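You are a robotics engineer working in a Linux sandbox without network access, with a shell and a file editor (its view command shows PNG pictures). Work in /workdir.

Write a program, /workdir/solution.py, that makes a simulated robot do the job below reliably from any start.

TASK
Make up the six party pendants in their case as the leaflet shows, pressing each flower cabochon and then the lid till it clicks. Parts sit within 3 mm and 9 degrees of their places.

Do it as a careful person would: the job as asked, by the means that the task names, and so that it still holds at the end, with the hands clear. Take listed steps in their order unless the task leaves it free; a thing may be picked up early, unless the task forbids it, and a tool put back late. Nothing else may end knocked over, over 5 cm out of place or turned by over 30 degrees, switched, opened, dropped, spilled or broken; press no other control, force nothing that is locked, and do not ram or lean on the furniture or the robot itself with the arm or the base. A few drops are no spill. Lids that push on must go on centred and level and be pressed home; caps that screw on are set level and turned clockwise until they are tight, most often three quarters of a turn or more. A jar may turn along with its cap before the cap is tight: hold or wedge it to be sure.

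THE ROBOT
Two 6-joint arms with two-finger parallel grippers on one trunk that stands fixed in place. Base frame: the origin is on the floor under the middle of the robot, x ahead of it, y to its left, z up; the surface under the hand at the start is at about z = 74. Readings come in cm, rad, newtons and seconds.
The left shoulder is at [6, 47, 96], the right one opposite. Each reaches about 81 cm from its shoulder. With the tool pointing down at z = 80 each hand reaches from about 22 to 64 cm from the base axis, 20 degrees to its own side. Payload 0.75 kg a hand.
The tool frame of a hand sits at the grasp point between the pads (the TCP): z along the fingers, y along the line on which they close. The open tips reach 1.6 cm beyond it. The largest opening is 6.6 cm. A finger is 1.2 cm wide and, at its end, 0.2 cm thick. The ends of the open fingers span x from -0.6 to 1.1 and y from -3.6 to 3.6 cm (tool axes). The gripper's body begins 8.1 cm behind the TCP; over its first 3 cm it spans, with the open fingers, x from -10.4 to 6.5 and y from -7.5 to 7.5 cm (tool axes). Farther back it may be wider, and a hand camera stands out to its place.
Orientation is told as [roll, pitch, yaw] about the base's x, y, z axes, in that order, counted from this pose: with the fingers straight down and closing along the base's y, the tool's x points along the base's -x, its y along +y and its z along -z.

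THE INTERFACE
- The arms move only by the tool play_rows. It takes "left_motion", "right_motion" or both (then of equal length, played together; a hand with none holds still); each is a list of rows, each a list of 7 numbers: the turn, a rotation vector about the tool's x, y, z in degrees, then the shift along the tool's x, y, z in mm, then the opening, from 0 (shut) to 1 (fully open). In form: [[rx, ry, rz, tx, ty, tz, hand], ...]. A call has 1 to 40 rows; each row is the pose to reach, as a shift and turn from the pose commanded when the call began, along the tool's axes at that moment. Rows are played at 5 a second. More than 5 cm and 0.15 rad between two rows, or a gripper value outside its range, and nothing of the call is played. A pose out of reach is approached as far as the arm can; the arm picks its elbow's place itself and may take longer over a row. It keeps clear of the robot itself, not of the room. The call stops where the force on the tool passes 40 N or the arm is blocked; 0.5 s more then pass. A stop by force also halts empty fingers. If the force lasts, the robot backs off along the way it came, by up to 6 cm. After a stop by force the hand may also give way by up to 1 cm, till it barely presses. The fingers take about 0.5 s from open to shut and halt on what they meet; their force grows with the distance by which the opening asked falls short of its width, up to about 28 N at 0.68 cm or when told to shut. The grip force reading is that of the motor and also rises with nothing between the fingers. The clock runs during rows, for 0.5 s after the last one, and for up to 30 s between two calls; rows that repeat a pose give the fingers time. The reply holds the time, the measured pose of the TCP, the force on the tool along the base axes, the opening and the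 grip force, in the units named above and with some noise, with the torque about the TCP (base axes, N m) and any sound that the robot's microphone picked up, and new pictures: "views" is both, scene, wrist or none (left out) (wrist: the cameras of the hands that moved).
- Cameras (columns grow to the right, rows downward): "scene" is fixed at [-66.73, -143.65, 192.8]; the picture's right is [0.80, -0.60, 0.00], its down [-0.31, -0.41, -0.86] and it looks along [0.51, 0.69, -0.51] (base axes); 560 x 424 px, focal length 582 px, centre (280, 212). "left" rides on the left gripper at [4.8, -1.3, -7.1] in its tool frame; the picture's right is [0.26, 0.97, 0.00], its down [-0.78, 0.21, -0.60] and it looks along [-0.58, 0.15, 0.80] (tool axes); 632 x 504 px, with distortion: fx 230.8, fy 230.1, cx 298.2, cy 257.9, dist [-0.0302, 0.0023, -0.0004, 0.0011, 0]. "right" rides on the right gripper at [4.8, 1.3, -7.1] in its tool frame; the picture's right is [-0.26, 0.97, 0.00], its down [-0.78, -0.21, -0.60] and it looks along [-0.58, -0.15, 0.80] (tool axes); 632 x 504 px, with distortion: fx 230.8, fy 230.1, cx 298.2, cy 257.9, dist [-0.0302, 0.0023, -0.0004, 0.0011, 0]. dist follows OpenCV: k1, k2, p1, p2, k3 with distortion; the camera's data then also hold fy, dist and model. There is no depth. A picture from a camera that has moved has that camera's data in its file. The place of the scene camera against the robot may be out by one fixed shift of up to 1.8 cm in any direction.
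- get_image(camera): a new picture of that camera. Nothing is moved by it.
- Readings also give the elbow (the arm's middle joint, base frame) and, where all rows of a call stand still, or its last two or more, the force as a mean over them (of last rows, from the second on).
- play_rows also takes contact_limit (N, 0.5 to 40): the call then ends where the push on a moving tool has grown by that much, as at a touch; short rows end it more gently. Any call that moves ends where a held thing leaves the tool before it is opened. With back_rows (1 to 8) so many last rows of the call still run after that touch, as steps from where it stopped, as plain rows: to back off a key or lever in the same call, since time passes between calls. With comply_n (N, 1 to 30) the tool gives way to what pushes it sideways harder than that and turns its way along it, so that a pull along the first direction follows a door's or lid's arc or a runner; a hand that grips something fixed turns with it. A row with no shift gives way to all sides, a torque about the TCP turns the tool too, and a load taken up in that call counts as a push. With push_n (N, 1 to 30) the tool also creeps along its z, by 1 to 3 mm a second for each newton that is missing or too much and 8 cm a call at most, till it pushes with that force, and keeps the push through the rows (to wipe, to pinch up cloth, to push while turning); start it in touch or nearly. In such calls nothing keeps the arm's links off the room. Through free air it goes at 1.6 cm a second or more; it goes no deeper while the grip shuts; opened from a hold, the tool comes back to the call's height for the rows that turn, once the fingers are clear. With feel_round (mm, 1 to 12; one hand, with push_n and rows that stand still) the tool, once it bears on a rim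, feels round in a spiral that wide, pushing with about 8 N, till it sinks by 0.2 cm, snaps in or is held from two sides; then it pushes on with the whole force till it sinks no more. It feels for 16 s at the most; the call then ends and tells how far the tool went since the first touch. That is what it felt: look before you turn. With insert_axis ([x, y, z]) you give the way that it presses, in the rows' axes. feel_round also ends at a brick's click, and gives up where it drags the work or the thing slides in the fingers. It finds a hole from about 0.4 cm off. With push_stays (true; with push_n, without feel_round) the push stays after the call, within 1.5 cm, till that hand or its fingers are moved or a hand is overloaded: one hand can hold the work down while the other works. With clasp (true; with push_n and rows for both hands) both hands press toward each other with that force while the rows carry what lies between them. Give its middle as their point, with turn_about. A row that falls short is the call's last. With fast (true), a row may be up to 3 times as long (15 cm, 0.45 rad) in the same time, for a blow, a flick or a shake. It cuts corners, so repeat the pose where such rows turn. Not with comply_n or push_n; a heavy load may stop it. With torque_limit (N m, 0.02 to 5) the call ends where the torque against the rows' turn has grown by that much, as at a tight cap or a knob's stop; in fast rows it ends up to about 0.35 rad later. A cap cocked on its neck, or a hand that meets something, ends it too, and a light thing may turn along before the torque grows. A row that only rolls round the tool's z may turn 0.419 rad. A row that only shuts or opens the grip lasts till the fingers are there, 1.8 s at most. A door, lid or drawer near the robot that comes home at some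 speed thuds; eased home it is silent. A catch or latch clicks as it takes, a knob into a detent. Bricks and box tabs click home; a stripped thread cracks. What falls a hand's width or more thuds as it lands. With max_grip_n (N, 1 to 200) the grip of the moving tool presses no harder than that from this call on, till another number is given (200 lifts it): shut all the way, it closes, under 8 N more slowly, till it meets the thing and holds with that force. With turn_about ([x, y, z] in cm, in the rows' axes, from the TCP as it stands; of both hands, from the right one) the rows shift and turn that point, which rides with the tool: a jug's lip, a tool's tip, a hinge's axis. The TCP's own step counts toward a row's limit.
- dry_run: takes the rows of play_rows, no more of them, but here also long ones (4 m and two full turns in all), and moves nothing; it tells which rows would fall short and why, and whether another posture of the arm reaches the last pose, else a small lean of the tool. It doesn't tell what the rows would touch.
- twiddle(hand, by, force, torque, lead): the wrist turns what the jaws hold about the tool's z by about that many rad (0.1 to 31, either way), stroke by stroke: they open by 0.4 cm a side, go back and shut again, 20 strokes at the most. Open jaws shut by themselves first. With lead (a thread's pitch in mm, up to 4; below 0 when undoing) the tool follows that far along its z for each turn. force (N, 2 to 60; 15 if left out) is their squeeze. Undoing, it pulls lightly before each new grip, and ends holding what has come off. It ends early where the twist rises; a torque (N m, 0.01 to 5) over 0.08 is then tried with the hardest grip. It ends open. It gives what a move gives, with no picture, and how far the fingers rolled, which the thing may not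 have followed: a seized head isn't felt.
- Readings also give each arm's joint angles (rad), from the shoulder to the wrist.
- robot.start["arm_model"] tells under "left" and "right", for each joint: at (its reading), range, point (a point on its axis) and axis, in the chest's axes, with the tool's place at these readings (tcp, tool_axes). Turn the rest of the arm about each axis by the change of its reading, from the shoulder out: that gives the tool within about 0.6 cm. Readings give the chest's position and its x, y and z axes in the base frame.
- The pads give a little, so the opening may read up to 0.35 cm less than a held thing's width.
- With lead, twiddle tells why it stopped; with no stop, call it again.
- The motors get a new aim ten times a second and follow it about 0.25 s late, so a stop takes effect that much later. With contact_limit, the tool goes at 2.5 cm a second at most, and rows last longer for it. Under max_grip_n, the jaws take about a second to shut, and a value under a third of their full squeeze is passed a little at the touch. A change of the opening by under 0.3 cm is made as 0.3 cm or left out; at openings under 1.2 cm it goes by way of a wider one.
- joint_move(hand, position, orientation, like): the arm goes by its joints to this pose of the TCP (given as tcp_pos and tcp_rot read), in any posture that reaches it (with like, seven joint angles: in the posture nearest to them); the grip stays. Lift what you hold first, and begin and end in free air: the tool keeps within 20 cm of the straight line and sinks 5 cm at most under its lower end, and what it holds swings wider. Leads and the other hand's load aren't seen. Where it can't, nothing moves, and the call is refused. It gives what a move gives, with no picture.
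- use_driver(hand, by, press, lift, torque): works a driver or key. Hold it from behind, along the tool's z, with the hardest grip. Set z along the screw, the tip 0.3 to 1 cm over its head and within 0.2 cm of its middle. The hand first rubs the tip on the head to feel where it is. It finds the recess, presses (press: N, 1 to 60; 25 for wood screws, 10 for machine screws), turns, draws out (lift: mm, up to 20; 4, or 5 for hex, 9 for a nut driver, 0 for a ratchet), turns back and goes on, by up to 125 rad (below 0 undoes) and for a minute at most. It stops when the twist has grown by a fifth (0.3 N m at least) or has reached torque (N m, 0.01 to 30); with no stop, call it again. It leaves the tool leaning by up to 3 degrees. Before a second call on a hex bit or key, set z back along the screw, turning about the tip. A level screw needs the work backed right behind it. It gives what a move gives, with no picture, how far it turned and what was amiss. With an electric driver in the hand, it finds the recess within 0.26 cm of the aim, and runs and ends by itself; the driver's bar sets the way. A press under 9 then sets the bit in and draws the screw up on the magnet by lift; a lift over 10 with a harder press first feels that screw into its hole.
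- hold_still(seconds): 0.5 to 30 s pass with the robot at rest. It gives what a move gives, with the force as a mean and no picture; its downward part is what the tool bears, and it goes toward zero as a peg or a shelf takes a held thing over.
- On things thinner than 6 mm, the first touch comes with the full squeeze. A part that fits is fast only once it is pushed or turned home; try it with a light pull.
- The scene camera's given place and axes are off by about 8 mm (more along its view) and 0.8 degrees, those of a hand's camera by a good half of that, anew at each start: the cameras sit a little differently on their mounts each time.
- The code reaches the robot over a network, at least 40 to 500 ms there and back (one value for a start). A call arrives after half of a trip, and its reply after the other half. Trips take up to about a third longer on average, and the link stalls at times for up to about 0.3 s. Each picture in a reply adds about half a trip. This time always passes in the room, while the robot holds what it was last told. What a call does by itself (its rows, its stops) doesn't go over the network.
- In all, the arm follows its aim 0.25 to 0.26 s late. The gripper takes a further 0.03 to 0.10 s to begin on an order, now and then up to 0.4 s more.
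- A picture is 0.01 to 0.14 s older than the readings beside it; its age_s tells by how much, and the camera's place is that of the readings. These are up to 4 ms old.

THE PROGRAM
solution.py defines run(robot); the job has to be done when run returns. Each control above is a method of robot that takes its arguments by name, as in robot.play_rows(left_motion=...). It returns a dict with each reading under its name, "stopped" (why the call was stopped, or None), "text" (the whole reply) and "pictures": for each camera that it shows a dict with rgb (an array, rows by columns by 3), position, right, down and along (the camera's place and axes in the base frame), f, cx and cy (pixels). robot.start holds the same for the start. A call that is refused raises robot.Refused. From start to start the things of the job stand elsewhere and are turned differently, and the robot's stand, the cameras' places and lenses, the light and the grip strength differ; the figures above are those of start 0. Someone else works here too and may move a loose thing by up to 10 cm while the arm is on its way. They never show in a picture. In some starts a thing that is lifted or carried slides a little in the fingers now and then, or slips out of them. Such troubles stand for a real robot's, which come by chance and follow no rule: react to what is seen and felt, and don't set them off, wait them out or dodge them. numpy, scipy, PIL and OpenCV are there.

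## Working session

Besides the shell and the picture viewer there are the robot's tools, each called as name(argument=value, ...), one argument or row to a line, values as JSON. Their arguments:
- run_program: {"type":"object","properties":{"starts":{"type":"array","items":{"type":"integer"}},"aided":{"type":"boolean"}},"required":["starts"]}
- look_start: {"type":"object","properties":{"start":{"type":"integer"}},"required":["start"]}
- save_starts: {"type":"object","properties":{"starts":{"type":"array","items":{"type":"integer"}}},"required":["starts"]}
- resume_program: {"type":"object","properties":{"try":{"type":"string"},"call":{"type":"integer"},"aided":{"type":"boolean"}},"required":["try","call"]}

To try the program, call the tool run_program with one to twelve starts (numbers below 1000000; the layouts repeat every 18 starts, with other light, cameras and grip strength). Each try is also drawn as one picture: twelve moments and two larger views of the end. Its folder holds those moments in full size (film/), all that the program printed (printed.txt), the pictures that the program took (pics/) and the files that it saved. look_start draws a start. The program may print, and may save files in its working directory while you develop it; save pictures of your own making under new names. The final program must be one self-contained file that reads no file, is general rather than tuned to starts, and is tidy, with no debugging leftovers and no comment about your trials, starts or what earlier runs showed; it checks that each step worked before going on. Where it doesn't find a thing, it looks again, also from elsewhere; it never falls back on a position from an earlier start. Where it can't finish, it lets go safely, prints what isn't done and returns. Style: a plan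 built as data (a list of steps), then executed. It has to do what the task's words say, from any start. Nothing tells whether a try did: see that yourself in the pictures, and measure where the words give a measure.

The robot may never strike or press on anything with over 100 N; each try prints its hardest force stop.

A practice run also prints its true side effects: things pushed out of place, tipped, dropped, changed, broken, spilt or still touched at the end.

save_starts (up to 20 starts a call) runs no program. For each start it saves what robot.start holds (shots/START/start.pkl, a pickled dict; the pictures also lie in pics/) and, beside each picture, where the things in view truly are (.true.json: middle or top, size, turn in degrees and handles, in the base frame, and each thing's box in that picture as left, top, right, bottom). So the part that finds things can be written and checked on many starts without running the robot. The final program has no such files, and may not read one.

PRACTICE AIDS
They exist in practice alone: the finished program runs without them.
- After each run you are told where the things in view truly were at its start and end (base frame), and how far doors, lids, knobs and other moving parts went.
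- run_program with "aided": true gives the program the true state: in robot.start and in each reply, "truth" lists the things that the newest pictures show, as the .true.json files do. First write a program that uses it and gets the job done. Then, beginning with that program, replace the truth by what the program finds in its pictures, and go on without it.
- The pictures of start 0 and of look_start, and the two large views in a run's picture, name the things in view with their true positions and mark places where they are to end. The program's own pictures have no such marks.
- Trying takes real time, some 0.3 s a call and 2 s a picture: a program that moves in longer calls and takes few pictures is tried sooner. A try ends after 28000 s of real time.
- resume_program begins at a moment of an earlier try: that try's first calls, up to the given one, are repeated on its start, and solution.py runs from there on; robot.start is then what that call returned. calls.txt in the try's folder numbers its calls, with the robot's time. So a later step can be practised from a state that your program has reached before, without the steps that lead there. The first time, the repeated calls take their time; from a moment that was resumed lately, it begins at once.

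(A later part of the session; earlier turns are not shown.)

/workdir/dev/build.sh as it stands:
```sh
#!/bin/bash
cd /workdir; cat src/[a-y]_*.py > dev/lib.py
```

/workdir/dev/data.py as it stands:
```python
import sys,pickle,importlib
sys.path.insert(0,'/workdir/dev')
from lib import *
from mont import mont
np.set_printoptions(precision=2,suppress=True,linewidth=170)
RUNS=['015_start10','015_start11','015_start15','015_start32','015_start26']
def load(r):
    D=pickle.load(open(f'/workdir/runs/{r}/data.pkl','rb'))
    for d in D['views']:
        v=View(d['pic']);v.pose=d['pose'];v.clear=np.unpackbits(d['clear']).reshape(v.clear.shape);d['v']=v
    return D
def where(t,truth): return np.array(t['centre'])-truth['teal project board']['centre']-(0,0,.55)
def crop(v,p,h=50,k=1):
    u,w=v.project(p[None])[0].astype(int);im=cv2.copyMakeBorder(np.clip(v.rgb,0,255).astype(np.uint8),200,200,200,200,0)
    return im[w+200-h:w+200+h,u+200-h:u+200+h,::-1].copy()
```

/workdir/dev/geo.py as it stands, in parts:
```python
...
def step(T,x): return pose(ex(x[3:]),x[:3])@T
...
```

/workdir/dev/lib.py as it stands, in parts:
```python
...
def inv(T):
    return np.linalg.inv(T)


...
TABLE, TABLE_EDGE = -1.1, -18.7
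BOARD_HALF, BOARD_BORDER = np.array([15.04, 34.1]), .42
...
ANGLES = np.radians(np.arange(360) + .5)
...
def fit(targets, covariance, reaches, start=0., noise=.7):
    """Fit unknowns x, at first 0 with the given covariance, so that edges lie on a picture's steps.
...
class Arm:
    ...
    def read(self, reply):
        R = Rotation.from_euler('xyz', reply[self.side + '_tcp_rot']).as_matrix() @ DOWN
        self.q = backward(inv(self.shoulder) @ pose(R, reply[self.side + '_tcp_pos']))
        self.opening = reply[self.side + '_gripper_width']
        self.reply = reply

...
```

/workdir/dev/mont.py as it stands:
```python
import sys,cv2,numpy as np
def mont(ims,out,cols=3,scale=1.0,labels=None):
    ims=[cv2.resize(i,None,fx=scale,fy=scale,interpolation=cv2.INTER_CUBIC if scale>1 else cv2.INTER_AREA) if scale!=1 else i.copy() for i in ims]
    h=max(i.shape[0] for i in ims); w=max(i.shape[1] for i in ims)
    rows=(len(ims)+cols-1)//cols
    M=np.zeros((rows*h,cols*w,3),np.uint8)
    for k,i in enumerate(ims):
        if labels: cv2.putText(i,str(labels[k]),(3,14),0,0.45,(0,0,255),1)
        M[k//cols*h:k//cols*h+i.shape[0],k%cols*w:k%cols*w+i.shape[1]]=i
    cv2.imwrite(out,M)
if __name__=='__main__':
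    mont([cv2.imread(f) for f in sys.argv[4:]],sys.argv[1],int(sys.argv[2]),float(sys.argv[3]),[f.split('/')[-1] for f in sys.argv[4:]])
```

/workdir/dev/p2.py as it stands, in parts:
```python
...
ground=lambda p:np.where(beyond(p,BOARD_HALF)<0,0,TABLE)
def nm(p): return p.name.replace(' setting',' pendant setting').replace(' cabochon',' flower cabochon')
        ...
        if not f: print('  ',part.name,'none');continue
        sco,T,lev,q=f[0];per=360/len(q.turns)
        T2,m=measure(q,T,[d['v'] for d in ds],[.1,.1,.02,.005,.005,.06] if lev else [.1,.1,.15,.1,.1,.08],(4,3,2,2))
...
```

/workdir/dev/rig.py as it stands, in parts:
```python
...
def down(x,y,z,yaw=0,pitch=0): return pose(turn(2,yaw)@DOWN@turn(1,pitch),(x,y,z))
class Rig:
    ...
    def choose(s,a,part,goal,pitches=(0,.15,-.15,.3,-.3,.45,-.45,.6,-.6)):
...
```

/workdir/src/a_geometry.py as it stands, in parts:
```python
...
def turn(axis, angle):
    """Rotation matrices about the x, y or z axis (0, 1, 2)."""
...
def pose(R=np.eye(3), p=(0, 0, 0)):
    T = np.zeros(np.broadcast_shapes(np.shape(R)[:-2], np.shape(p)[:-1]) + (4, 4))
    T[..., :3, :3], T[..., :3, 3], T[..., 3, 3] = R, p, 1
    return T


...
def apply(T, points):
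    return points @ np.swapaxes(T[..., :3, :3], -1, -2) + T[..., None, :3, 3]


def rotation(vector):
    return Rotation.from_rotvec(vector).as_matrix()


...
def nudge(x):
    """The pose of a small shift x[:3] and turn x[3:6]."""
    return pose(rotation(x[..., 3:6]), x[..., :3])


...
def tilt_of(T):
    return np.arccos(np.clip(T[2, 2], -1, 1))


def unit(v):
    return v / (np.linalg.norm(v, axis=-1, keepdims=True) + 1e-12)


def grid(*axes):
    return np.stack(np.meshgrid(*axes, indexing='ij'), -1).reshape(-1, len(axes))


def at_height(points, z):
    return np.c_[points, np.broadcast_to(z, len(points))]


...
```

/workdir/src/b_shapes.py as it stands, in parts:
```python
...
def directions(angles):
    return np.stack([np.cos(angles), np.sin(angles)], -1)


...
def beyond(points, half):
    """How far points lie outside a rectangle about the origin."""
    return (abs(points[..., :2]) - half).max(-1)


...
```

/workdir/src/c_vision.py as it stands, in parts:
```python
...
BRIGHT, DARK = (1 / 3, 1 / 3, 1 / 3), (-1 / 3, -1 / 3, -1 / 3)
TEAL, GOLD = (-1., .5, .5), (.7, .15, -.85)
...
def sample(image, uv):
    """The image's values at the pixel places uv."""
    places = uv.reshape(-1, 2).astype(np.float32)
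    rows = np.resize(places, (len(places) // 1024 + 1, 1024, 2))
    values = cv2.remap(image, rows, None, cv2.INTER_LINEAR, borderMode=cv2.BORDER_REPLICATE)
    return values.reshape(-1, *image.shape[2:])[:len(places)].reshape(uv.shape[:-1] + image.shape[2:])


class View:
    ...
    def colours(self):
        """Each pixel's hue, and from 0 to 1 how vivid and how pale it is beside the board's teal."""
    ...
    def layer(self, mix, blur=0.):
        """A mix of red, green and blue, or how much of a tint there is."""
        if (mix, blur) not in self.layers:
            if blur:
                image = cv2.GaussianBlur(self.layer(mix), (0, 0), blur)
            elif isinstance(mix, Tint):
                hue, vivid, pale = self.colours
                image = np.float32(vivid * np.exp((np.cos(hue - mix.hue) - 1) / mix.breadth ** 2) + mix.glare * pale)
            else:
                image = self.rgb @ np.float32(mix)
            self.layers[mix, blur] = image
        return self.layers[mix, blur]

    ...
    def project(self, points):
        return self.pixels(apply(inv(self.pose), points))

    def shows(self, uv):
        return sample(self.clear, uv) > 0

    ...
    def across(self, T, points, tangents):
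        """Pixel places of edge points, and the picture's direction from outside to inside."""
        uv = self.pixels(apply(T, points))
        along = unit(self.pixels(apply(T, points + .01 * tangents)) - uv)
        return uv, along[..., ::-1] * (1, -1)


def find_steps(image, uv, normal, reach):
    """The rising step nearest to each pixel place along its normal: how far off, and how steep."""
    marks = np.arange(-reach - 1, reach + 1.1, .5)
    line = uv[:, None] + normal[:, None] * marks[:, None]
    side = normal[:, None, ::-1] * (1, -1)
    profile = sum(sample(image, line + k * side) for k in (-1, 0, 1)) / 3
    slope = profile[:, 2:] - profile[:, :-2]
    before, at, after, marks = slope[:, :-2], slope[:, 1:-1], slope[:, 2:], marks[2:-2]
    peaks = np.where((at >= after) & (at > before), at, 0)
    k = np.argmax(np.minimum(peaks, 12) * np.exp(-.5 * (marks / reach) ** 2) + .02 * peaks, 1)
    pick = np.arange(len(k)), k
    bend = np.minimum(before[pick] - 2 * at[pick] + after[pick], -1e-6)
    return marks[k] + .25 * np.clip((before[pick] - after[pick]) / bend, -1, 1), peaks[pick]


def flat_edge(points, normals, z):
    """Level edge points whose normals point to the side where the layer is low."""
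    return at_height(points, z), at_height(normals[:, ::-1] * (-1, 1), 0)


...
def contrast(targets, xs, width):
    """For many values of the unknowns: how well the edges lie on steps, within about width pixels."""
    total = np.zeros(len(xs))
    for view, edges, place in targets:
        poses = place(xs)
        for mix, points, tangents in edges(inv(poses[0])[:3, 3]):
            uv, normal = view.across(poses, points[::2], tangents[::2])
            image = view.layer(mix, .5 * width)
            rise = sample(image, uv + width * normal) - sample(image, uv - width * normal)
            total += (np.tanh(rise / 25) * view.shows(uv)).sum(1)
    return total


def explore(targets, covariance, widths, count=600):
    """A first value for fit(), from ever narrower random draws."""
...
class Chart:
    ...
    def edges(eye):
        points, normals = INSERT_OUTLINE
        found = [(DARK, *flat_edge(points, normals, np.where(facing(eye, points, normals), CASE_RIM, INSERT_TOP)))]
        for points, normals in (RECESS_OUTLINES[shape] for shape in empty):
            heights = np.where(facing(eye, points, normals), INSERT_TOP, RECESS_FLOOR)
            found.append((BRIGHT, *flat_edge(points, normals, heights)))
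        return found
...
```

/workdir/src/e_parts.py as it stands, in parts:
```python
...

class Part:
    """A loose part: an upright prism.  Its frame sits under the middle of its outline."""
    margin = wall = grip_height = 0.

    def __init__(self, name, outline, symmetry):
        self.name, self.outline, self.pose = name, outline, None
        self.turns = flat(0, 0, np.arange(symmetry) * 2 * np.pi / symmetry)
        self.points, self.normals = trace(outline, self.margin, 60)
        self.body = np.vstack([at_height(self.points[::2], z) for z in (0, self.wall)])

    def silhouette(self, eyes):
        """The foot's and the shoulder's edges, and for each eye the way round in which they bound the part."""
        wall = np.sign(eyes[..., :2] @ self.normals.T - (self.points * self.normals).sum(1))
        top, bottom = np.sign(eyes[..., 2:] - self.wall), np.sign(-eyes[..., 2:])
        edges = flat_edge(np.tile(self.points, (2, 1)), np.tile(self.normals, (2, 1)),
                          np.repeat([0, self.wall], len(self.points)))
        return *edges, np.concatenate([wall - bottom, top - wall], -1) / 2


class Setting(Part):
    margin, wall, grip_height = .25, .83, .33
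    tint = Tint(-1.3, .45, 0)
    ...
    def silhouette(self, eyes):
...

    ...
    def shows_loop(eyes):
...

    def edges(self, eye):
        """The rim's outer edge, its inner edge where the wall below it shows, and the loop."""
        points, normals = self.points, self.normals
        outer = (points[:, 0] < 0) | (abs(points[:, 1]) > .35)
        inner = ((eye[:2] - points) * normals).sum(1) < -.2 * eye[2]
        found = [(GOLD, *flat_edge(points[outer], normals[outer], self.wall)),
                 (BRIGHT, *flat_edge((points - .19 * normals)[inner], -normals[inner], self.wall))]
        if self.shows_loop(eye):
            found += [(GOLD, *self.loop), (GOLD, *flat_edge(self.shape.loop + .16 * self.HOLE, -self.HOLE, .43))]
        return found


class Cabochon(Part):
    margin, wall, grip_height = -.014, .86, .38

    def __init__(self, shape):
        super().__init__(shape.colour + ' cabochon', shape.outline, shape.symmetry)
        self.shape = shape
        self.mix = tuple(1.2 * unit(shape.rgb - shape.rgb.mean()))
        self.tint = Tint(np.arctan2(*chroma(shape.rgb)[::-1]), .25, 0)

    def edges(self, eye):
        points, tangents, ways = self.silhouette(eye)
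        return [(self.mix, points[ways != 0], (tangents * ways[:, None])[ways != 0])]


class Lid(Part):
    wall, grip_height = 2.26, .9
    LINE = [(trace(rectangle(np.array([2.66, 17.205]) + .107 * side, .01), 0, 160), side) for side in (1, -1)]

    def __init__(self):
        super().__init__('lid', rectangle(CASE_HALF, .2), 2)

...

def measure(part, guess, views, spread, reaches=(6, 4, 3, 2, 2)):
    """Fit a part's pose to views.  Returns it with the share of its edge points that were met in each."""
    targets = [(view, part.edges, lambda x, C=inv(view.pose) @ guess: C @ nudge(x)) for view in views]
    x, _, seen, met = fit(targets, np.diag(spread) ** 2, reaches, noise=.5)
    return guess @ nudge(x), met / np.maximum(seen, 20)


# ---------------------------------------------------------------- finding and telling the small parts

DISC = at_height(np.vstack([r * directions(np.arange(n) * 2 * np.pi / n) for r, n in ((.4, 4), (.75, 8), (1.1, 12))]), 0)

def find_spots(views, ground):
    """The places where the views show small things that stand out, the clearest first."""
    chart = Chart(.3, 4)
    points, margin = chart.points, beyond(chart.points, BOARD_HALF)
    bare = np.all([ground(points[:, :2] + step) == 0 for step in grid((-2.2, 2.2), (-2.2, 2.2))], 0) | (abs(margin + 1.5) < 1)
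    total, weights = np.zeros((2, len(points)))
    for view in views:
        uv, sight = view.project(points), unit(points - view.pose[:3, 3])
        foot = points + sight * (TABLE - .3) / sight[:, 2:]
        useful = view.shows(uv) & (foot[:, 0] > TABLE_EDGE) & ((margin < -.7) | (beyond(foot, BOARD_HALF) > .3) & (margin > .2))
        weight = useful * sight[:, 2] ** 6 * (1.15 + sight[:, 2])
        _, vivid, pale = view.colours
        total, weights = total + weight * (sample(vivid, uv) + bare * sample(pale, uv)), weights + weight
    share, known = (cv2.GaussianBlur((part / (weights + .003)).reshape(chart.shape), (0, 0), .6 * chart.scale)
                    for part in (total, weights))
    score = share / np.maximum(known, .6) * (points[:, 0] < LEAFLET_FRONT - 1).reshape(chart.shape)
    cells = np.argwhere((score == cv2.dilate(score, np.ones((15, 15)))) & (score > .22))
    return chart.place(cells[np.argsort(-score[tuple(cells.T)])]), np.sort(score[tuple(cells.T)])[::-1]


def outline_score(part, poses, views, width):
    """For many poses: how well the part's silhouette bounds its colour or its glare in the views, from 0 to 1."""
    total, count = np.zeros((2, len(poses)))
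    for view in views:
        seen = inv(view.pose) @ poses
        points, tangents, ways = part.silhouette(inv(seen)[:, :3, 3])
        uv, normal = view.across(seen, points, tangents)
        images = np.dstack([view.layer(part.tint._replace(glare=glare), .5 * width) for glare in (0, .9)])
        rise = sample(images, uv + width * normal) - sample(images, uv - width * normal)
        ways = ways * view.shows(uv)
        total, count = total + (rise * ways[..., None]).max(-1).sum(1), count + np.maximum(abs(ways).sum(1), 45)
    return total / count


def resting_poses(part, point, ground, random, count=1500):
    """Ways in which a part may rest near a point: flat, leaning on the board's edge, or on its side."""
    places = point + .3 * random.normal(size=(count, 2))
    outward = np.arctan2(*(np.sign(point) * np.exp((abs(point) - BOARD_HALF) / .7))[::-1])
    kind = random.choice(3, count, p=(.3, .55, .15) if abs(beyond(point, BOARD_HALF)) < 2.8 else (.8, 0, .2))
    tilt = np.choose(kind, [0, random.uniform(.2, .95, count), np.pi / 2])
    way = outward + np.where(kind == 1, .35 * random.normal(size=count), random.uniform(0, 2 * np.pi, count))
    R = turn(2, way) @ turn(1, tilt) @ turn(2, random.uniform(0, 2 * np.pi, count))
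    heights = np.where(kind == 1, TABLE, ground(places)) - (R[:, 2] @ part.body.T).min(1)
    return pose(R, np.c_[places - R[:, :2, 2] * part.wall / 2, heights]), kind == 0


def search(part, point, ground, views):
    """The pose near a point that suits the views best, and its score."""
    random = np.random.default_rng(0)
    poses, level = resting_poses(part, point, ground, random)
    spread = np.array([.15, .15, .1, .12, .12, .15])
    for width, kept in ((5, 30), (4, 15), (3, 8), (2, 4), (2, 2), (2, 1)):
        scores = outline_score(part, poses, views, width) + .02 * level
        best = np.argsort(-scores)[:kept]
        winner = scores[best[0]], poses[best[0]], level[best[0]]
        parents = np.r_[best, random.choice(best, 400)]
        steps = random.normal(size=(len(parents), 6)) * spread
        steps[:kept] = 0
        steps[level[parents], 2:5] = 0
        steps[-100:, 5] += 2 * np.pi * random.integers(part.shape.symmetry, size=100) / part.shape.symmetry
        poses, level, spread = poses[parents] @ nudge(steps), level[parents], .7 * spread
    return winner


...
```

```bash
cd /workdir; python3 - <<'E'
p='src/e_parts.py';s=open(p).read()
s=s.replace('''        return *edges, np.concatenate([wall - bottom, top - wall], -1) / 2
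''','''        return *edges, np.concatenate([wall - bottom, top - wall], -1) / 2

    def face_score(self, view, poses):
        return 0.
''')
s=s.replace('''        return [(self.mix, points[ways != 0], (tangents * ways[:, None])[ways != 0])]
''','''        return [(self.mix, points[ways != 0], (tangents * ways[:, None])[ways != 0])]

    def face_score(self, view, poses):
        """How well the middle of the face that shows suits the poses: a flower in front, plain behind."""
        up = unit(apply(inv(poses), view.pose[None, :3, 3]))[..., 2]
        middle = apply(poses, .55 * DISC) + (up > 0)[..., None] * poses[:, None, :3, 2] * self.wall
        plain = sample(view.layer(self.tint), view.project(middle)).mean(1)
        return .4 * np.clip(4 * up[:, 0], -1, 1) * (.7 - plain)
''')
a=s.index("def measure");b=s.index("# ---------------------------------------------------------------- finding")
s=s[:a]+'''def measure(part, guess, views, spread, reaches=(6, 4, 3, 2, 2), slack=1e-5):
    """Fit a part's pose to views that may each be turned by the slack.

    Returns the pose and the share of the part's edge points that were met in each view.
    """
    def placer(k, seen):
        return lambda x: pose(rotation(np.r_[x[6 + 2 * k:8 + 2 * k], 0])) @ seen @ nudge(x)
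    targets = [(view, part.edges, placer(k, inv(view.pose) @ guess)) for k, view in enumerate(views)]
    x, _, seen, met = fit(targets, np.diag(np.r_[spread, [slack] * 2 * len(views)]) ** 2, reaches, noise=.5)
    return guess @ nudge(x), met / np.maximum(seen, 20)


'''+s[b:]
d=s[s.index("DISC = "):s.index("def find_spots")]
s=s.replace(d,"LEVEL, TILTED = (.15, .15, .02, .005, .005, .06), (.12, .12, .15, .08, .08, .08)\n\n\n").replace("class Part:",d.rstrip()+"\n\n\nclass Part:")
s=s.replace("    return total / count\n","    return total / count + sum(part.face_score(view, poses) for view in views) / len(views)\n")
s=s.replace(''', 0, 2 * np.pi, count))''',''', 0, 2 * np.pi, count))''')
s=s.replace('''    kind = random.choice(3, count, p=(.3, .55, .15) if abs(beyond(point, BOARD_HALF)) < 2.8 else (.8, 0, .2))
    tilt = np.choose(kind, [0, random.uniform(.2, .95, count), np.pi / 2])
    way = outward + np.where(kind == 1, .35 * random.normal(size=count), random.uniform(0, 2 * np.pi, count))
    R = turn(2, way) @ turn(1, tilt) @ turn(2, random.uniform(0, 2 * np.pi, count))
    heights = np.where(kind == 1, TABLE, ground(places)) - (R[:, 2] @ part.body.T).min(1)
    return pose(R, np.c_[places - R[:, :2, 2] * part.wall / 2, heights]), kind == 0
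''','''    around = ground(point + 2.5 * directions(ANGLES[::15]))
    kind = random.choice(4, count, p=(.25, .55, .15, .05) if np.ptp(around) > .3 else (.7, 0, .2, .1))
    tilt = np.choose(kind, [0, random.uniform(.1, .95, count), np.pi / 2, np.pi])
    downhill = np.arctan2(*(-around @ directions(ANGLES[::15]))[::-1])
    way = downhill + np.where(kind == 1, .35 * random.normal(size=count), random.uniform(0, 2 * np.pi, count))
    R = turn(2, way) @ turn(1, tilt) @ turn(2, random.uniform(0, 2 * np.pi, count))
    heights = np.where(kind == 1, ground(places + 1.3 * directions(way)), ground(places)) - (R[:, 2] @ part.body.T).min(1)
    return pose(R, np.c_[places - R[:, :2, 2] * part.wall / 2, heights]), kind == 0
''')
s=s.replace("    outward = np.arctan2(*(np.sign(point) * np.exp((abs(point) - BOARD_HALF) / .7))[::-1])\n","")
s=s.replace("flat, leaning on the board's edge, or on its side.","flat, leaning on a step, on its side or upside down.")
a=s.index("def search(")
s=s[:a]+'''def search(part, poses, level, views, spread, random):
    """Climb from many poses to the one that suits the views best; the level ones stay level."""
    for width, kept in ((5, 30), (4, 15), (3, 8), (2, 4), (2, 2), (2, 1)):
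        scores = outline_score(part, poses, views, width)
        best = np.argsort(-scores)[:kept]
        winner = poses[best[0]]
        parents = np.r_[best, random.choice(best, 300)]
        steps = random.normal(size=(len(parents), 6)) * spread
        steps[:kept] = 0
        steps[level[parents], 2:5] = 0
        steps[-80:, 5] += 2 * np.pi * random.integers(part.shape.symmetry, size=80) / part.shape.symmetry
        poses, level, spread = poses[parents] @ nudge(steps), level[parents], .7 * np.array(spread)
    return winner


def recognise(parts, point, ground, views):
    """The ways in which the parts fit what lies near a point: (score, part, pose), the best first."""
    places = point + grid(*[np.arange(-2, 2.1, .2)] * 2)
    discs = at_height(places, ground(places) + .6)[:, None] + DISC
    bare = (beyond(discs, BOARD_HALF) < -.5) & (ground(discs) == 0)
    vivid = sum(sample(view.colours[1], view.project(discs)) + bare * sample(view.colours[2], view.project(discs))
                for view in views).mean(1)
    if vivid.max() < .2 * len(views):
        return []
    middle, found, random = vivid > .9 * vivid.max(), [], np.random.default_rng(0)
    for part in parts:
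        if max(sample(view.layer(part.tint), view.project(discs[middle])).mean() for view in views) > .1:
            poses, level = resting_poses(part, places[middle].mean(0), ground, random)
            for chosen, spread in ((level, LEVEL), (~level, TILTED)):
                T = search(part, poses[chosen], level[chosen], views, (.15, .15, .1, .12, .12, .15), random)
                if outline_score(part, T[None], views, 2)[0] > .35:
                    T, met = measure(part, T, views, spread, (4, 3, 2, 2), slack=.004)
                    score = outline_score(part, T[None], views, 2)[0] + met.mean()
                    found.append((score + .1 * (spread is LEVEL) - .1 * (T[2, 2] < -.5), part, T))
    return sorted(found, key=lambda way: -way[0])
'''
open(p,'w').write(s)
E
dev/build.sh; cd dev; python3 - <<'E'
s=open('p2.py').read()
a=s.index("        sco,T,lev,q=f[0]")
s=s[:a]+'''        sco,q,T=f[0];per=360/len(q.turns);o=[x for x in f if x[1] is not q];same=[x for x in f[1:] if x[1] is q]
        ye=(np.degrees(np.arctan2(T[1,0],T[0,0]))-yaw+per/2)%per-per/2
        if q is not part or (o and o[0][0]>sco-.25) or abs(ye)>10 or abs(t['tilt']-np.degrees(tilt_of(T)))>4 or sco<1.35 or t['tilt']: print('  ','ok ' if q is part else 'BAD',part.name[:9].ljust(9),'%.2f'%sco,'next',o[0][1].name[:8]+' %.2f'%o[0][0] if o else '','tilt',t['tilt'],'%.0f'%np.degrees(tilt_of(T)),'yaw %.0f'%ye,T[:3,2] if t['tilt']==90 else '',['%.2f %.0f'%(x[0],np.degrees(tilt_of(x[2]))) for x in same],'%.1fs'%(time.time()-t0))
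'''
open('p2.py','w').write(s)
E
python3 p2.py
```

```text
015_start10 0.4s true [0.99 0.98 0.98 0.98 0.97 0.96 0.95 0.89 0.85 0.83 0.83 0.63] err 0.9 false []
   ok  teardrop  1.03 next yellow c 0.97 tilt 0 0 yaw 3  ['0.83 164'] 1.6s
   ok  pink cabo 1.96 next purple c 0.73 tilt 43 44 yaw 7  ['1.37 0'] 0.6s
   ok  green cab 1.97 next pink cab 0.76 tilt 34 35 yaw 0  ['1.24 0'] 0.6s
015_start11 0.3s true [0.99 0.97 0.97 0.96 0.96 0.96 0.95 0.94 0.94 0.86 0.79 0.64] err 1.0 false []
   BAD round set 0.72 next  tilt 0 0 yaw -43  ['0.61 98'] 1.2s
   ok  square se 1.62 next triangle 0.94 tilt 32 32 yaw 7  ['0.90 0'] 1.3s
   ok  teardrop  1.64 next oval set 1.12 tilt 21 19 yaw 1  ['1.15 0'] 1.3s
   ok  oval sett 0.95 next round se 0.90 tilt 27 32 yaw -2  ['0.76 0'] 1.4s
   ok  triangle  1.68 next teardrop 1.02 tilt 21 22 yaw 2  ['1.09 0'] 1.4s
015_start15 0.3s true [0.99 0.99 0.98 0.98 0.97 0.96 0.96 0.95 0.89 0.86 0.78 0.68] err 0.7 false []
   ok  hexagon s 1.02 next round se 0.80 tilt 0 0 yaw 0  ['0.40 175'] 1.4s
   ok  oval sett 1.64 next round se 1.08 tilt 23 24 yaw -5  ['1.24 0'] 1.4s
   ok  blue cabo 1.86 next  tilt 0 4 yaw 2  ['1.78 0'] 0.3s
   ok  pink cabo 1.97 next red cabo 0.93 tilt 53 54 yaw 12  ['1.03 0'] 0.7s
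   ok  purple ca 1.85 next yellow c 0.74 tilt 0 11 yaw 4  ['1.78 0'] 1.5s
015_start32 0.3s true [0.99 0.98 0.98 0.96 0.96 0.95 0.95 0.94 0.93 0.76 0.67 0.49] err 1.2 false []
   ok  square se 1.16 next round se 0.87 tilt 18 0 yaw -1  ['1.16 16'] 1.4s
   ok  teardrop  1.31 next yellow c 1.21 tilt 0 0 yaw -1  ['0.86 169'] 1.4s
   ok  hexagon s 1.55 next round se 1.14 tilt 27 27 yaw -2  ['0.93 0'] 1.3s
   ok  triangle  1.52 next teardrop 0.93 tilt 31 32 yaw -8  ['1.31 0'] 1.4s
   ok  green cab 1.30 next triangle 0.64 tilt 90 89 yaw -30 [-0.99  0.15  0.02] ['0.63 0'] 1.3s
015_start26 0.3s true [0.99 0.99 0.99 0.98 0.98 0.98 0.97 0.96 0.93 0.93 0.86 0.63] err 0.7 false []
   ok  round set 1.17 next oval set 1.16 tilt 22 0 yaw -58  ['0.75 177'] 1.4s
```

```bash
cd /workdir/dev; cat >> data.py <<'E'
def overlay(v,part,T,h=42,k=3):
    c=v.project(apply(T,np.array([[0,0,.4]])))[0].astype(int)
    im=cv2.copyMakeBorder(np.clip(v.rgb*1.2,0,255).astype(np.uint8),200,200,200,200,0)[c[1]+200-h:c[1]+200+h,c[0]+200-h:c[0]+200+h,::-1]
    im=cv2.resize(im,None,fx=k,fy=k,interpolation=cv2.INTER_CUBIC);S=inv(v.pose)@T
    for mix,p,t in part.edges(inv(S)[:3,3]):
        if not len(p): continue
        uv,n=v.across(S,p,t);off,st=find_steps(v.layer(mix),uv,n,2)
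        for u,o,s,sh in zip(uv,off,st,v.shows(uv)):
            cv2.circle(im,tuple(np.round((u-c+h+.5)*k-.5).astype(int)),1,(255,0,0) if not sh else (0,255,0) if abs(o)<.7 and s>3 else (0,0,255),-1)
    return im
E
cat > p4.py <<'E'
from p2 import *
ims=[];L=[]
for r,n in(('015_start26','round'),('015_start11','oval'),('015_start32','square'),('015_start10','teardrop'),('015_start32','teardrop'),('015_start15','purple')):
    D=load(r);part=[p for p in parts if p.name.startswith(n)][0];ds=[d for d in D['views'] if d['tag']==nm(part)];t=ds[-1]['truth'][nm(part)];p=where(t,D['truth'])
    f=recognise([part],p[:2],ground,[d['v'] for d in ds])
    for sc,q,T in f[:2]:
      for d in ds: ims.append(overlay(d['v'],q,T));L.append('%s %.2f t%.0f'%(n,sc,np.degrees(tilt_of(T))))
mont(ims,'../pics/a.png',8,.76,L)
E
python3 p4.py
```

```text
(no output)
```

View /workdir/pics/a.png

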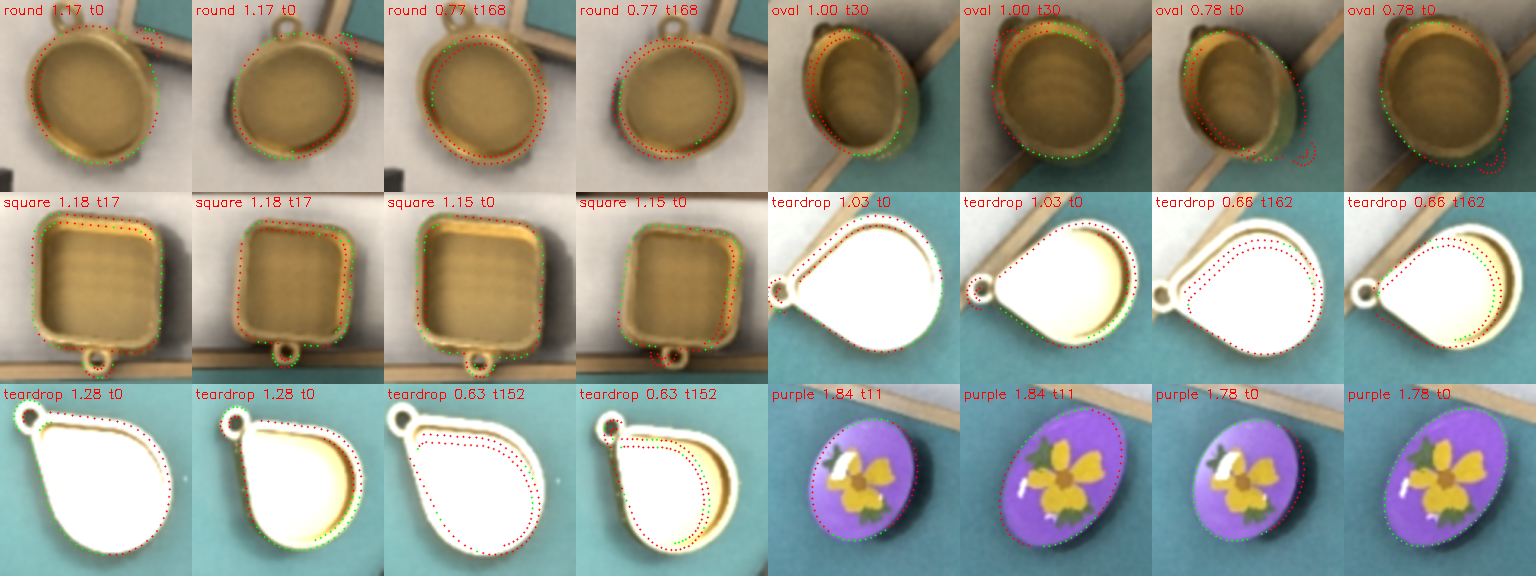

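```bash
cd /workdir; python3 - <<'E'
p='src/c_vision.py';s=open(p).read()
s=s.replace('''"""A mix of red, green and blue, or how much of a tint there is."""''','''"""One or several mixes of red, green and blue, or how much of a tint there is."""''')
s=s.replace("image = self.rgb @ np.float32(mix)\n","image = self.rgb @ np.float32(mix).T\n")
s=s.replace('''    slope = profile[:, 2:] - profile[:, :-2]
''','''    slope = np.atleast_3d(profile[:, 2:] - profile[:, :-2]).max(2)
''')
s=s.replace("total += (np.tanh(rise / 25) * view.shows(uv)).sum(1)","total += (np.tanh(np.atleast_3d(rise).max(2) / 25) * view.shows(uv)).sum(1)")
open(p,'w').write(s)
p='src/e_parts.py';s=open(p).read()
a=s.index('''    def edges(self, eye):
        """The rim''');b=s.index("class Cabochon")
s=s[:a]+'''    def edges(self, eye):
        """The rim's outer edge, its inner edge where the wall below it shows, and the loop."""
        points, normals, metal = self.points, self.normals, (GOLD, BRIGHT)
        outer = (points[:, 0] < 0) | (abs(points[:, 1]) > .35)
        inner = self.walls(eye) < -.2
        found = [(metal, *flat_edge(points[outer], normals[outer], self.wall)),
                 ((BRIGHT, PALE), *flat_edge((points - .19 * normals)[inner], -normals[inner], self.wall))]
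        if self.shows_loop(eye):
            found += [(metal, *self.loop), (metal, *flat_edge(self.shape.loop + .16 * self.HOLE, -self.HOLE, .43))]
        return found


'''+s[b:]
s=s.replace('''    def face_score(self, view, poses):
        return 0.
''','''    def walls(self, eye):
        """How far the wall at each point of the outline is turned toward the eye."""
        return ((eye[:2] - self.points) * self.normals).sum(1) / np.linalg.norm(eye)

    def face_score(self, view, poses):
        return 0.
''')
s=s.replace('''        points, tangents, ways = self.silhouette(eye)
        return [(self.mix, points[ways != 0], (tangents * ways[:, None])[ways != 0])]
''','''        """The shoulder, and the foot where the wall shows; from the side or from below, the silhouette."""
        if eye[2] < .3 * np.linalg.norm(eye):
            points, tangents, ways = self.silhouette(eye)
            return [(self.mix, points[ways != 0], (tangents * ways[:, None])[ways != 0])]
        walls = self.walls(eye)
        shoulder, foot = (walls < .03) | (walls > .2), walls > .15
        return [((self.mix, BRIGHT), *flat_edge(self.points[shoulder], self.normals[shoulder], self.wall)),
                ((self.mix, DARK), *flat_edge((self.points - .02 * self.normals)[foot], self.normals[foot], 0))]
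''')
a=s.index("def resting_poses");b=s.index("def search")
s=s[:a]+'''def resting_poses(part, point, ground, random, count=800):
    """Many ways in which a part may rest near a point: level, on its side, and leaning on a step if there is one."""
    ring = directions(ANGLES[::15])
    around = ground(point + 2.5 * ring)
    anyhow = random.uniform(0, 2 * np.pi, count)
    kinds = [(np.zeros(count), anyhow, 0), (np.full(count, np.pi / 2), anyhow, 0)]
    if np.ptp(around) > .3:
        downhill = np.arctan2(*(-around @ ring)[::-1]) + .35 * random.normal(size=count)
        kinds += [(random.uniform(*tilts, count), downhill, 1.3) for tilts in ((.15, .5), (.5, .95))]
    for tilt, way, ahead in kinds:
        places = point + .3 * random.normal(size=(count, 2))
        R = turn(2, way) @ turn(1, tilt) @ turn(2, random.uniform(0, 2 * np.pi, count))
        heights = ground(places + ahead * directions(way)) - (R[:, 2] @ part.body.T).min(1)
        yield pose(R, np.c_[places - R[:, :2, 2] * part.wall / 2, heights])


def unsupported(part, T, ground):
    """How far a pose is from resting on the ground; a leaning part has to touch both levels of a step."""
    points = apply(T, np.vstack([part.body, DISC]))
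    levels = ground(points)
    gaps = points[:, 2] - levels
    if not .1 < tilt_of(T) < 1.3:
        return abs(gaps.min())
    upper = levels > levels.min() + .3
    return max(abs(gaps[upper].min()), abs(gaps[~upper].min())) if upper.any() else .7


'''+s[b:]
a=s.index("def search(");b=s.index("def recognise")
s=s[:a]+'''def climb(part, poses, views, spread, random):
    """Get from many poses to the one whose silhouette suits the views best."""
    for k, (width, kept) in enumerate(((5, 20), (4, 10), (3, 6), (2, 3), (2, 1))):
        best = poses[np.argsort(-outline_score(part, poses, views, width))[:kept]]
        steps = random.normal(size=(250, 6)) * spread * .7 ** k
        steps[:70, 5] += 2 * np.pi * random.integers(part.shape.symmetry, size=70) / part.shape.symmetry
        poses = np.vstack([best, best[random.integers(kept, size=len(steps))] @ nudge(steps)])
    return best[0]


'''+s[b:]
a=s.index("            poses, level = resting_poses")
s=s[:a]+'''            for poses in resting_poses(part, places[middle].mean(0), ground, random):
                spread = LEVEL if tilt_of(poses[0]) == 0 else TILTED
                T = climb(part, poses, views, np.array(spread) * (1, 1, 1, 1.3, 1.3, 2), random)
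                if outline_score(part, T[None], views, 2)[0] > .4:
                    T, met = measure(part, T, views, spread, (4, 3, 2, 2), slack=.004)
                    doubt = .5 * max(unsupported(part, T, ground) - .2, 0) + .08 * (spread is TILTED)
                    found.append((outline_score(part, T[None], views, 2)[0] + met.mean() - doubt, part, T))
    return sorted(found, key=lambda way: -way[0])
'''
open(p,'w').write(s)
E
sed -i 's/^TEAL, GOLD = .*/TEAL, GOLD, PALE = (-1., .5, .5), (.7, .15, -.85), (-.5, -.1, .6)/' src/c_vision.py
dev/build.sh; cd dev; python3 p2.py; python3 p4.py
```

```text
015_start10 0.5s true [0.99 0.98 0.98 0.98 0.97 0.96 0.95 0.89 0.85 0.83 0.83 0.63] err 0.9 false []
   ok  pink cabo 1.75 next purple c 0.31 tilt 43 43 yaw 15  ['1.75 43', '0.78 1', '0.51 72'] 1.0s
   ok  green cab 1.72 next pink cab 0.60 tilt 34 33 yaw -1  ['1.71 33', '0.82 100', '0.75 1'] 1.0s
015_start11 0.4s true [0.99 0.97 0.97 0.96 0.96 0.96 0.95 0.94 0.94 0.86 0.79 0.64] err 1.0 false []
   round setting none
   ok  square se 1.57 next round se 0.80 tilt 32 31 yaw 7  ['1.56 31', '0.46 1', '0.42 115'] 2.7s
   ok  teardrop  1.58 next oval set 0.85 tilt 21 20 yaw 1  ['1.58 20', '0.65 1', '0.08 79'] 2.7s
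   ok  oval sett 1.08 next teardrop 0.82 tilt 27 27 yaw -2  ['0.92 33', '0.24 0', '0.12 73'] 2.7s
   ok  triangle  1.63 next teardrop 1.00 tilt 21 22 yaw 2  ['1.63 21', '0.62 0', '0.48 97'] 2.7s
015_start15 0.4s true [0.99 0.99 0.98 0.98 0.97 0.96 0.96 0.95 0.89 0.86 0.78 0.68] err 0.7 false []
   ok  hexagon s 0.93 next round se 0.70 tilt 0 1 yaw -0  ['0.51 88'] 1.4s
   ok  oval sett 1.61 next round se 0.94 tilt 23 23 yaw -5  ['1.61 23', '0.76 0'] 2.8s
   ok  pink cabo 1.75 next red cabo 0.84 tilt 53 54 yaw 9  ['1.70 53', '0.68 68', '0.52 1'] 1.3s
015_start32 0.4s true [0.99 0.98 0.98 0.96 0.96 0.95 0.95 0.94 0.93 0.76 0.67 0.49] err 1.2 false []
   ok  square se 1.17 next round se 0.80 tilt 18 20 yaw 1  ['0.83 0', '0.83 21'] 2.7s
   ok  hexagon s 1.13 next round se 0.96 tilt 27 40 yaw 4  ['1.03 43', '0.44 1', '-0.23 120'] 2.7s
   ok  triangle  1.44 next teardrop 0.96 tilt 31 31 yaw -7  ['1.42 32', '0.76 0', '-0.55 97'] 2.7s
   ok  green cab 1.17 next  tilt 90 87 yaw 32 [-0.99  0.15  0.04] ['0.66 63'] 2.4s
015_start26 0.4s true [0.99 0.99 0.99 0.98 0.98 0.98 0.97 0.96 0.93 0.93 0.86 0.63] err 0.7 false []
   ok  round set 1.60 next hexagon  1.04 tilt 22 22 yaw 4  ['1.33 22', '0.58 1'] 2.5s
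```

View /workdir/pics/a.png

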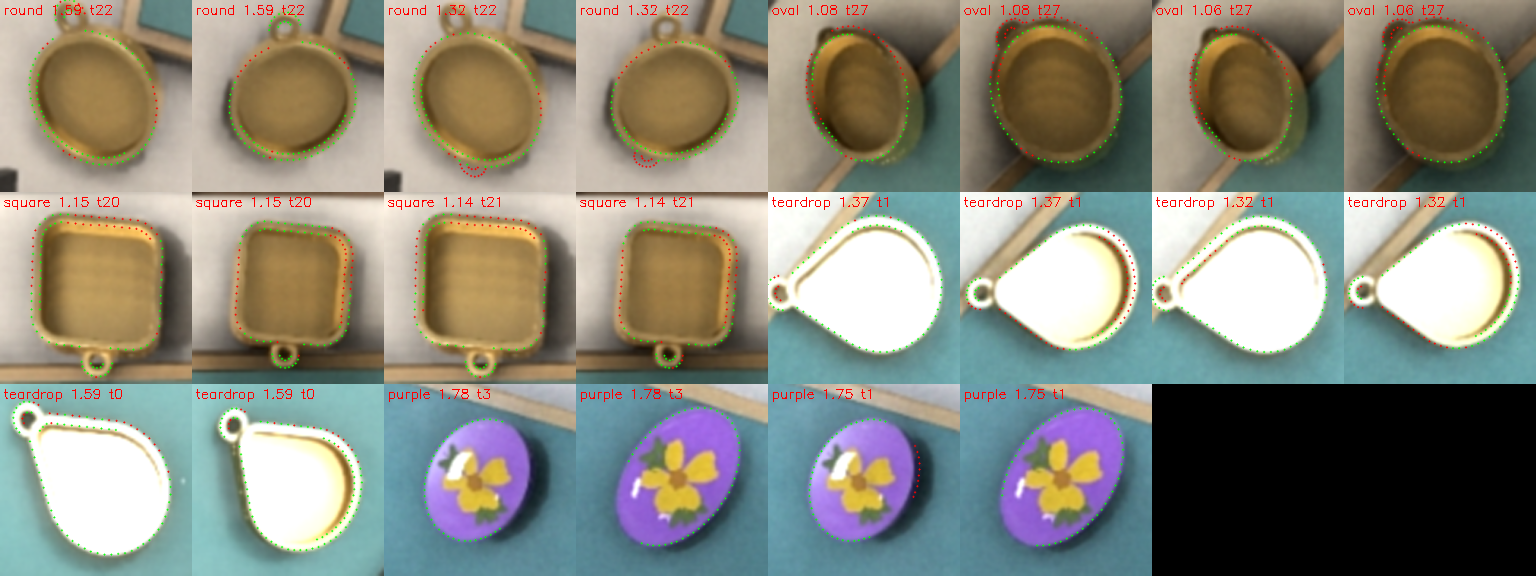

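```bash
cd /workdir; python3 - <<'E'
p='src/e_parts.py';s=open(p).read()
a=s.index("def measure");b=s.index("# ---------------------------------------------------------------- finding")
s=s[:a]+'''def measure(part, guess, views, spread, widths=(), slack=1e-5):
    """Fit a part's pose to views that may each be turned by the slack; with widths, search for it first.

    Returns the pose and the share of the part's edge points that were met in each view.
    """
    top = pose(p=(0, 0, part.wall))

    def placer(k, seen):
        return lambda x: pose(rotation(x[..., 6 + 2 * k:8 + 2 * k] @ np.eye(2, 3))) @ seen @ nudge(x) @ inv(top)
    targets = [(view, part.edges, placer(k, inv(view.pose) @ guess @ top)) for k, view in enumerate(views)]
    covariance = np.diag(np.r_[spread, [slack] * 2 * len(views)]) ** 2
    start = explore(targets, covariance, widths, 200)
    x, _, seen, met = fit(targets, covariance, (3, 2, 2) if widths else (5, 4, 3, 2, 2), start, noise=.5)
    return guess @ top @ nudge(x) @ inv(top), met / np.maximum(seen, 20)


'''+s[b:]
s=s.replace("measure(part, T, views, spread, (4, 3, 2, 2), slack=.004)","measure(part, T, views, spread, (2, 1.5, 1), slack=.003)")
s=s.replace("(.12, .12, .15, .08, .08, .08)","(.12, .12, .15, .1, .1, .08)")
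open(p,'w').write(s)
E
dev/build.sh; cd dev; python3 p2.py | cut -c1-120
```

```text
015_start10 0.4s true [0.99 0.98 0.98 0.98 0.97 0.96 0.95 0.89 0.85 0.83 0.83 0.63] err 0.9 false []
   ok  pink cabo 1.76 next purple c 0.28 tilt 43 42 yaw -2  ['1.75 43', '1.45 43', '0.79 1'] 1.1s
   ok  green cab 1.72 next pink cab 0.47 tilt 34 33 yaw -9  ['1.70 33', '0.73 1', '0.47 98'] 1.1s
015_start11 0.4s true [0.99 0.97 0.97 0.96 0.96 0.96 0.95 0.94 0.94 0.86 0.79 0.64] err 1.0 false []
   round setting none
   ok  square se 1.58 next hexagon  0.88 tilt 32 31 yaw 7  ['1.57 31', '0.46 134', '0.44 1'] 2.8s
   ok  teardrop  1.59 next oval set 0.78 tilt 21 20 yaw 1  ['1.58 20', '0.64 1', '0.20 75'] 2.9s
   ok  oval sett 0.89 next teardrop 0.75 tilt 27 32 yaw 7  ['0.80 34', '0.29 0', '0.04 63'] 2.9s
   ok  triangle  1.63 next teardrop 1.03 tilt 21 21 yaw 2  ['1.63 21', '0.61 0', '0.34 77'] 3.0s
015_start15 0.4s true [0.99 0.99 0.98 0.98 0.97 0.96 0.96 0.95 0.89 0.86 0.78 0.68] err 0.7 false []
   ok  hexagon s 0.93 next round se 0.70 tilt 0 1 yaw -0  ['0.13 105'] 1.5s
   ok  oval sett 1.62 next hexagon  0.92 tilt 23 23 yaw -5  ['1.62 23', '0.79 0', '0.28 109'] 3.0s
   ok  pink cabo 1.75 next red cabo 0.81 tilt 53 54 yaw -11  ['1.74 54', '1.70 53', '0.53 1'] 1.4s
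015_start32 0.4s true [0.99 0.98 0.98 0.96 0.96 0.95 0.95 0.94 0.93 0.76 0.67 0.49] err 1.2 false []
   ok  square se 1.17 next round se 0.69 tilt 18 20 yaw 0  ['0.83 0', '0.79 20'] 2.9s
   ok  hexagon s 1.51 next round se 1.03 tilt 27 27 yaw -2  ['1.51 27', '0.53 38', '0.31 1'] 3.1s
   ok  triangle  1.42 next teardrop 0.93 tilt 31 31 yaw -7  ['1.24 17', '0.73 0', '-0.44 69'] 3.0s
   ok  green cab 1.17 next  tilt 90 87 yaw -28 [-0.99  0.16  0.05] ['0.65 60'] 2.5s
015_start26 0.4s true [0.99 0.99 0.99 0.98 0.98 0.98 0.97 0.96 0.93 0.93 0.86 0.63] err 0.7 false []
   ok  round set 1.59 next hexagon  1.03 tilt 22 22 yaw 4  ['1.07 12', '0.59 1', '0.14 51'] 3.0s
```

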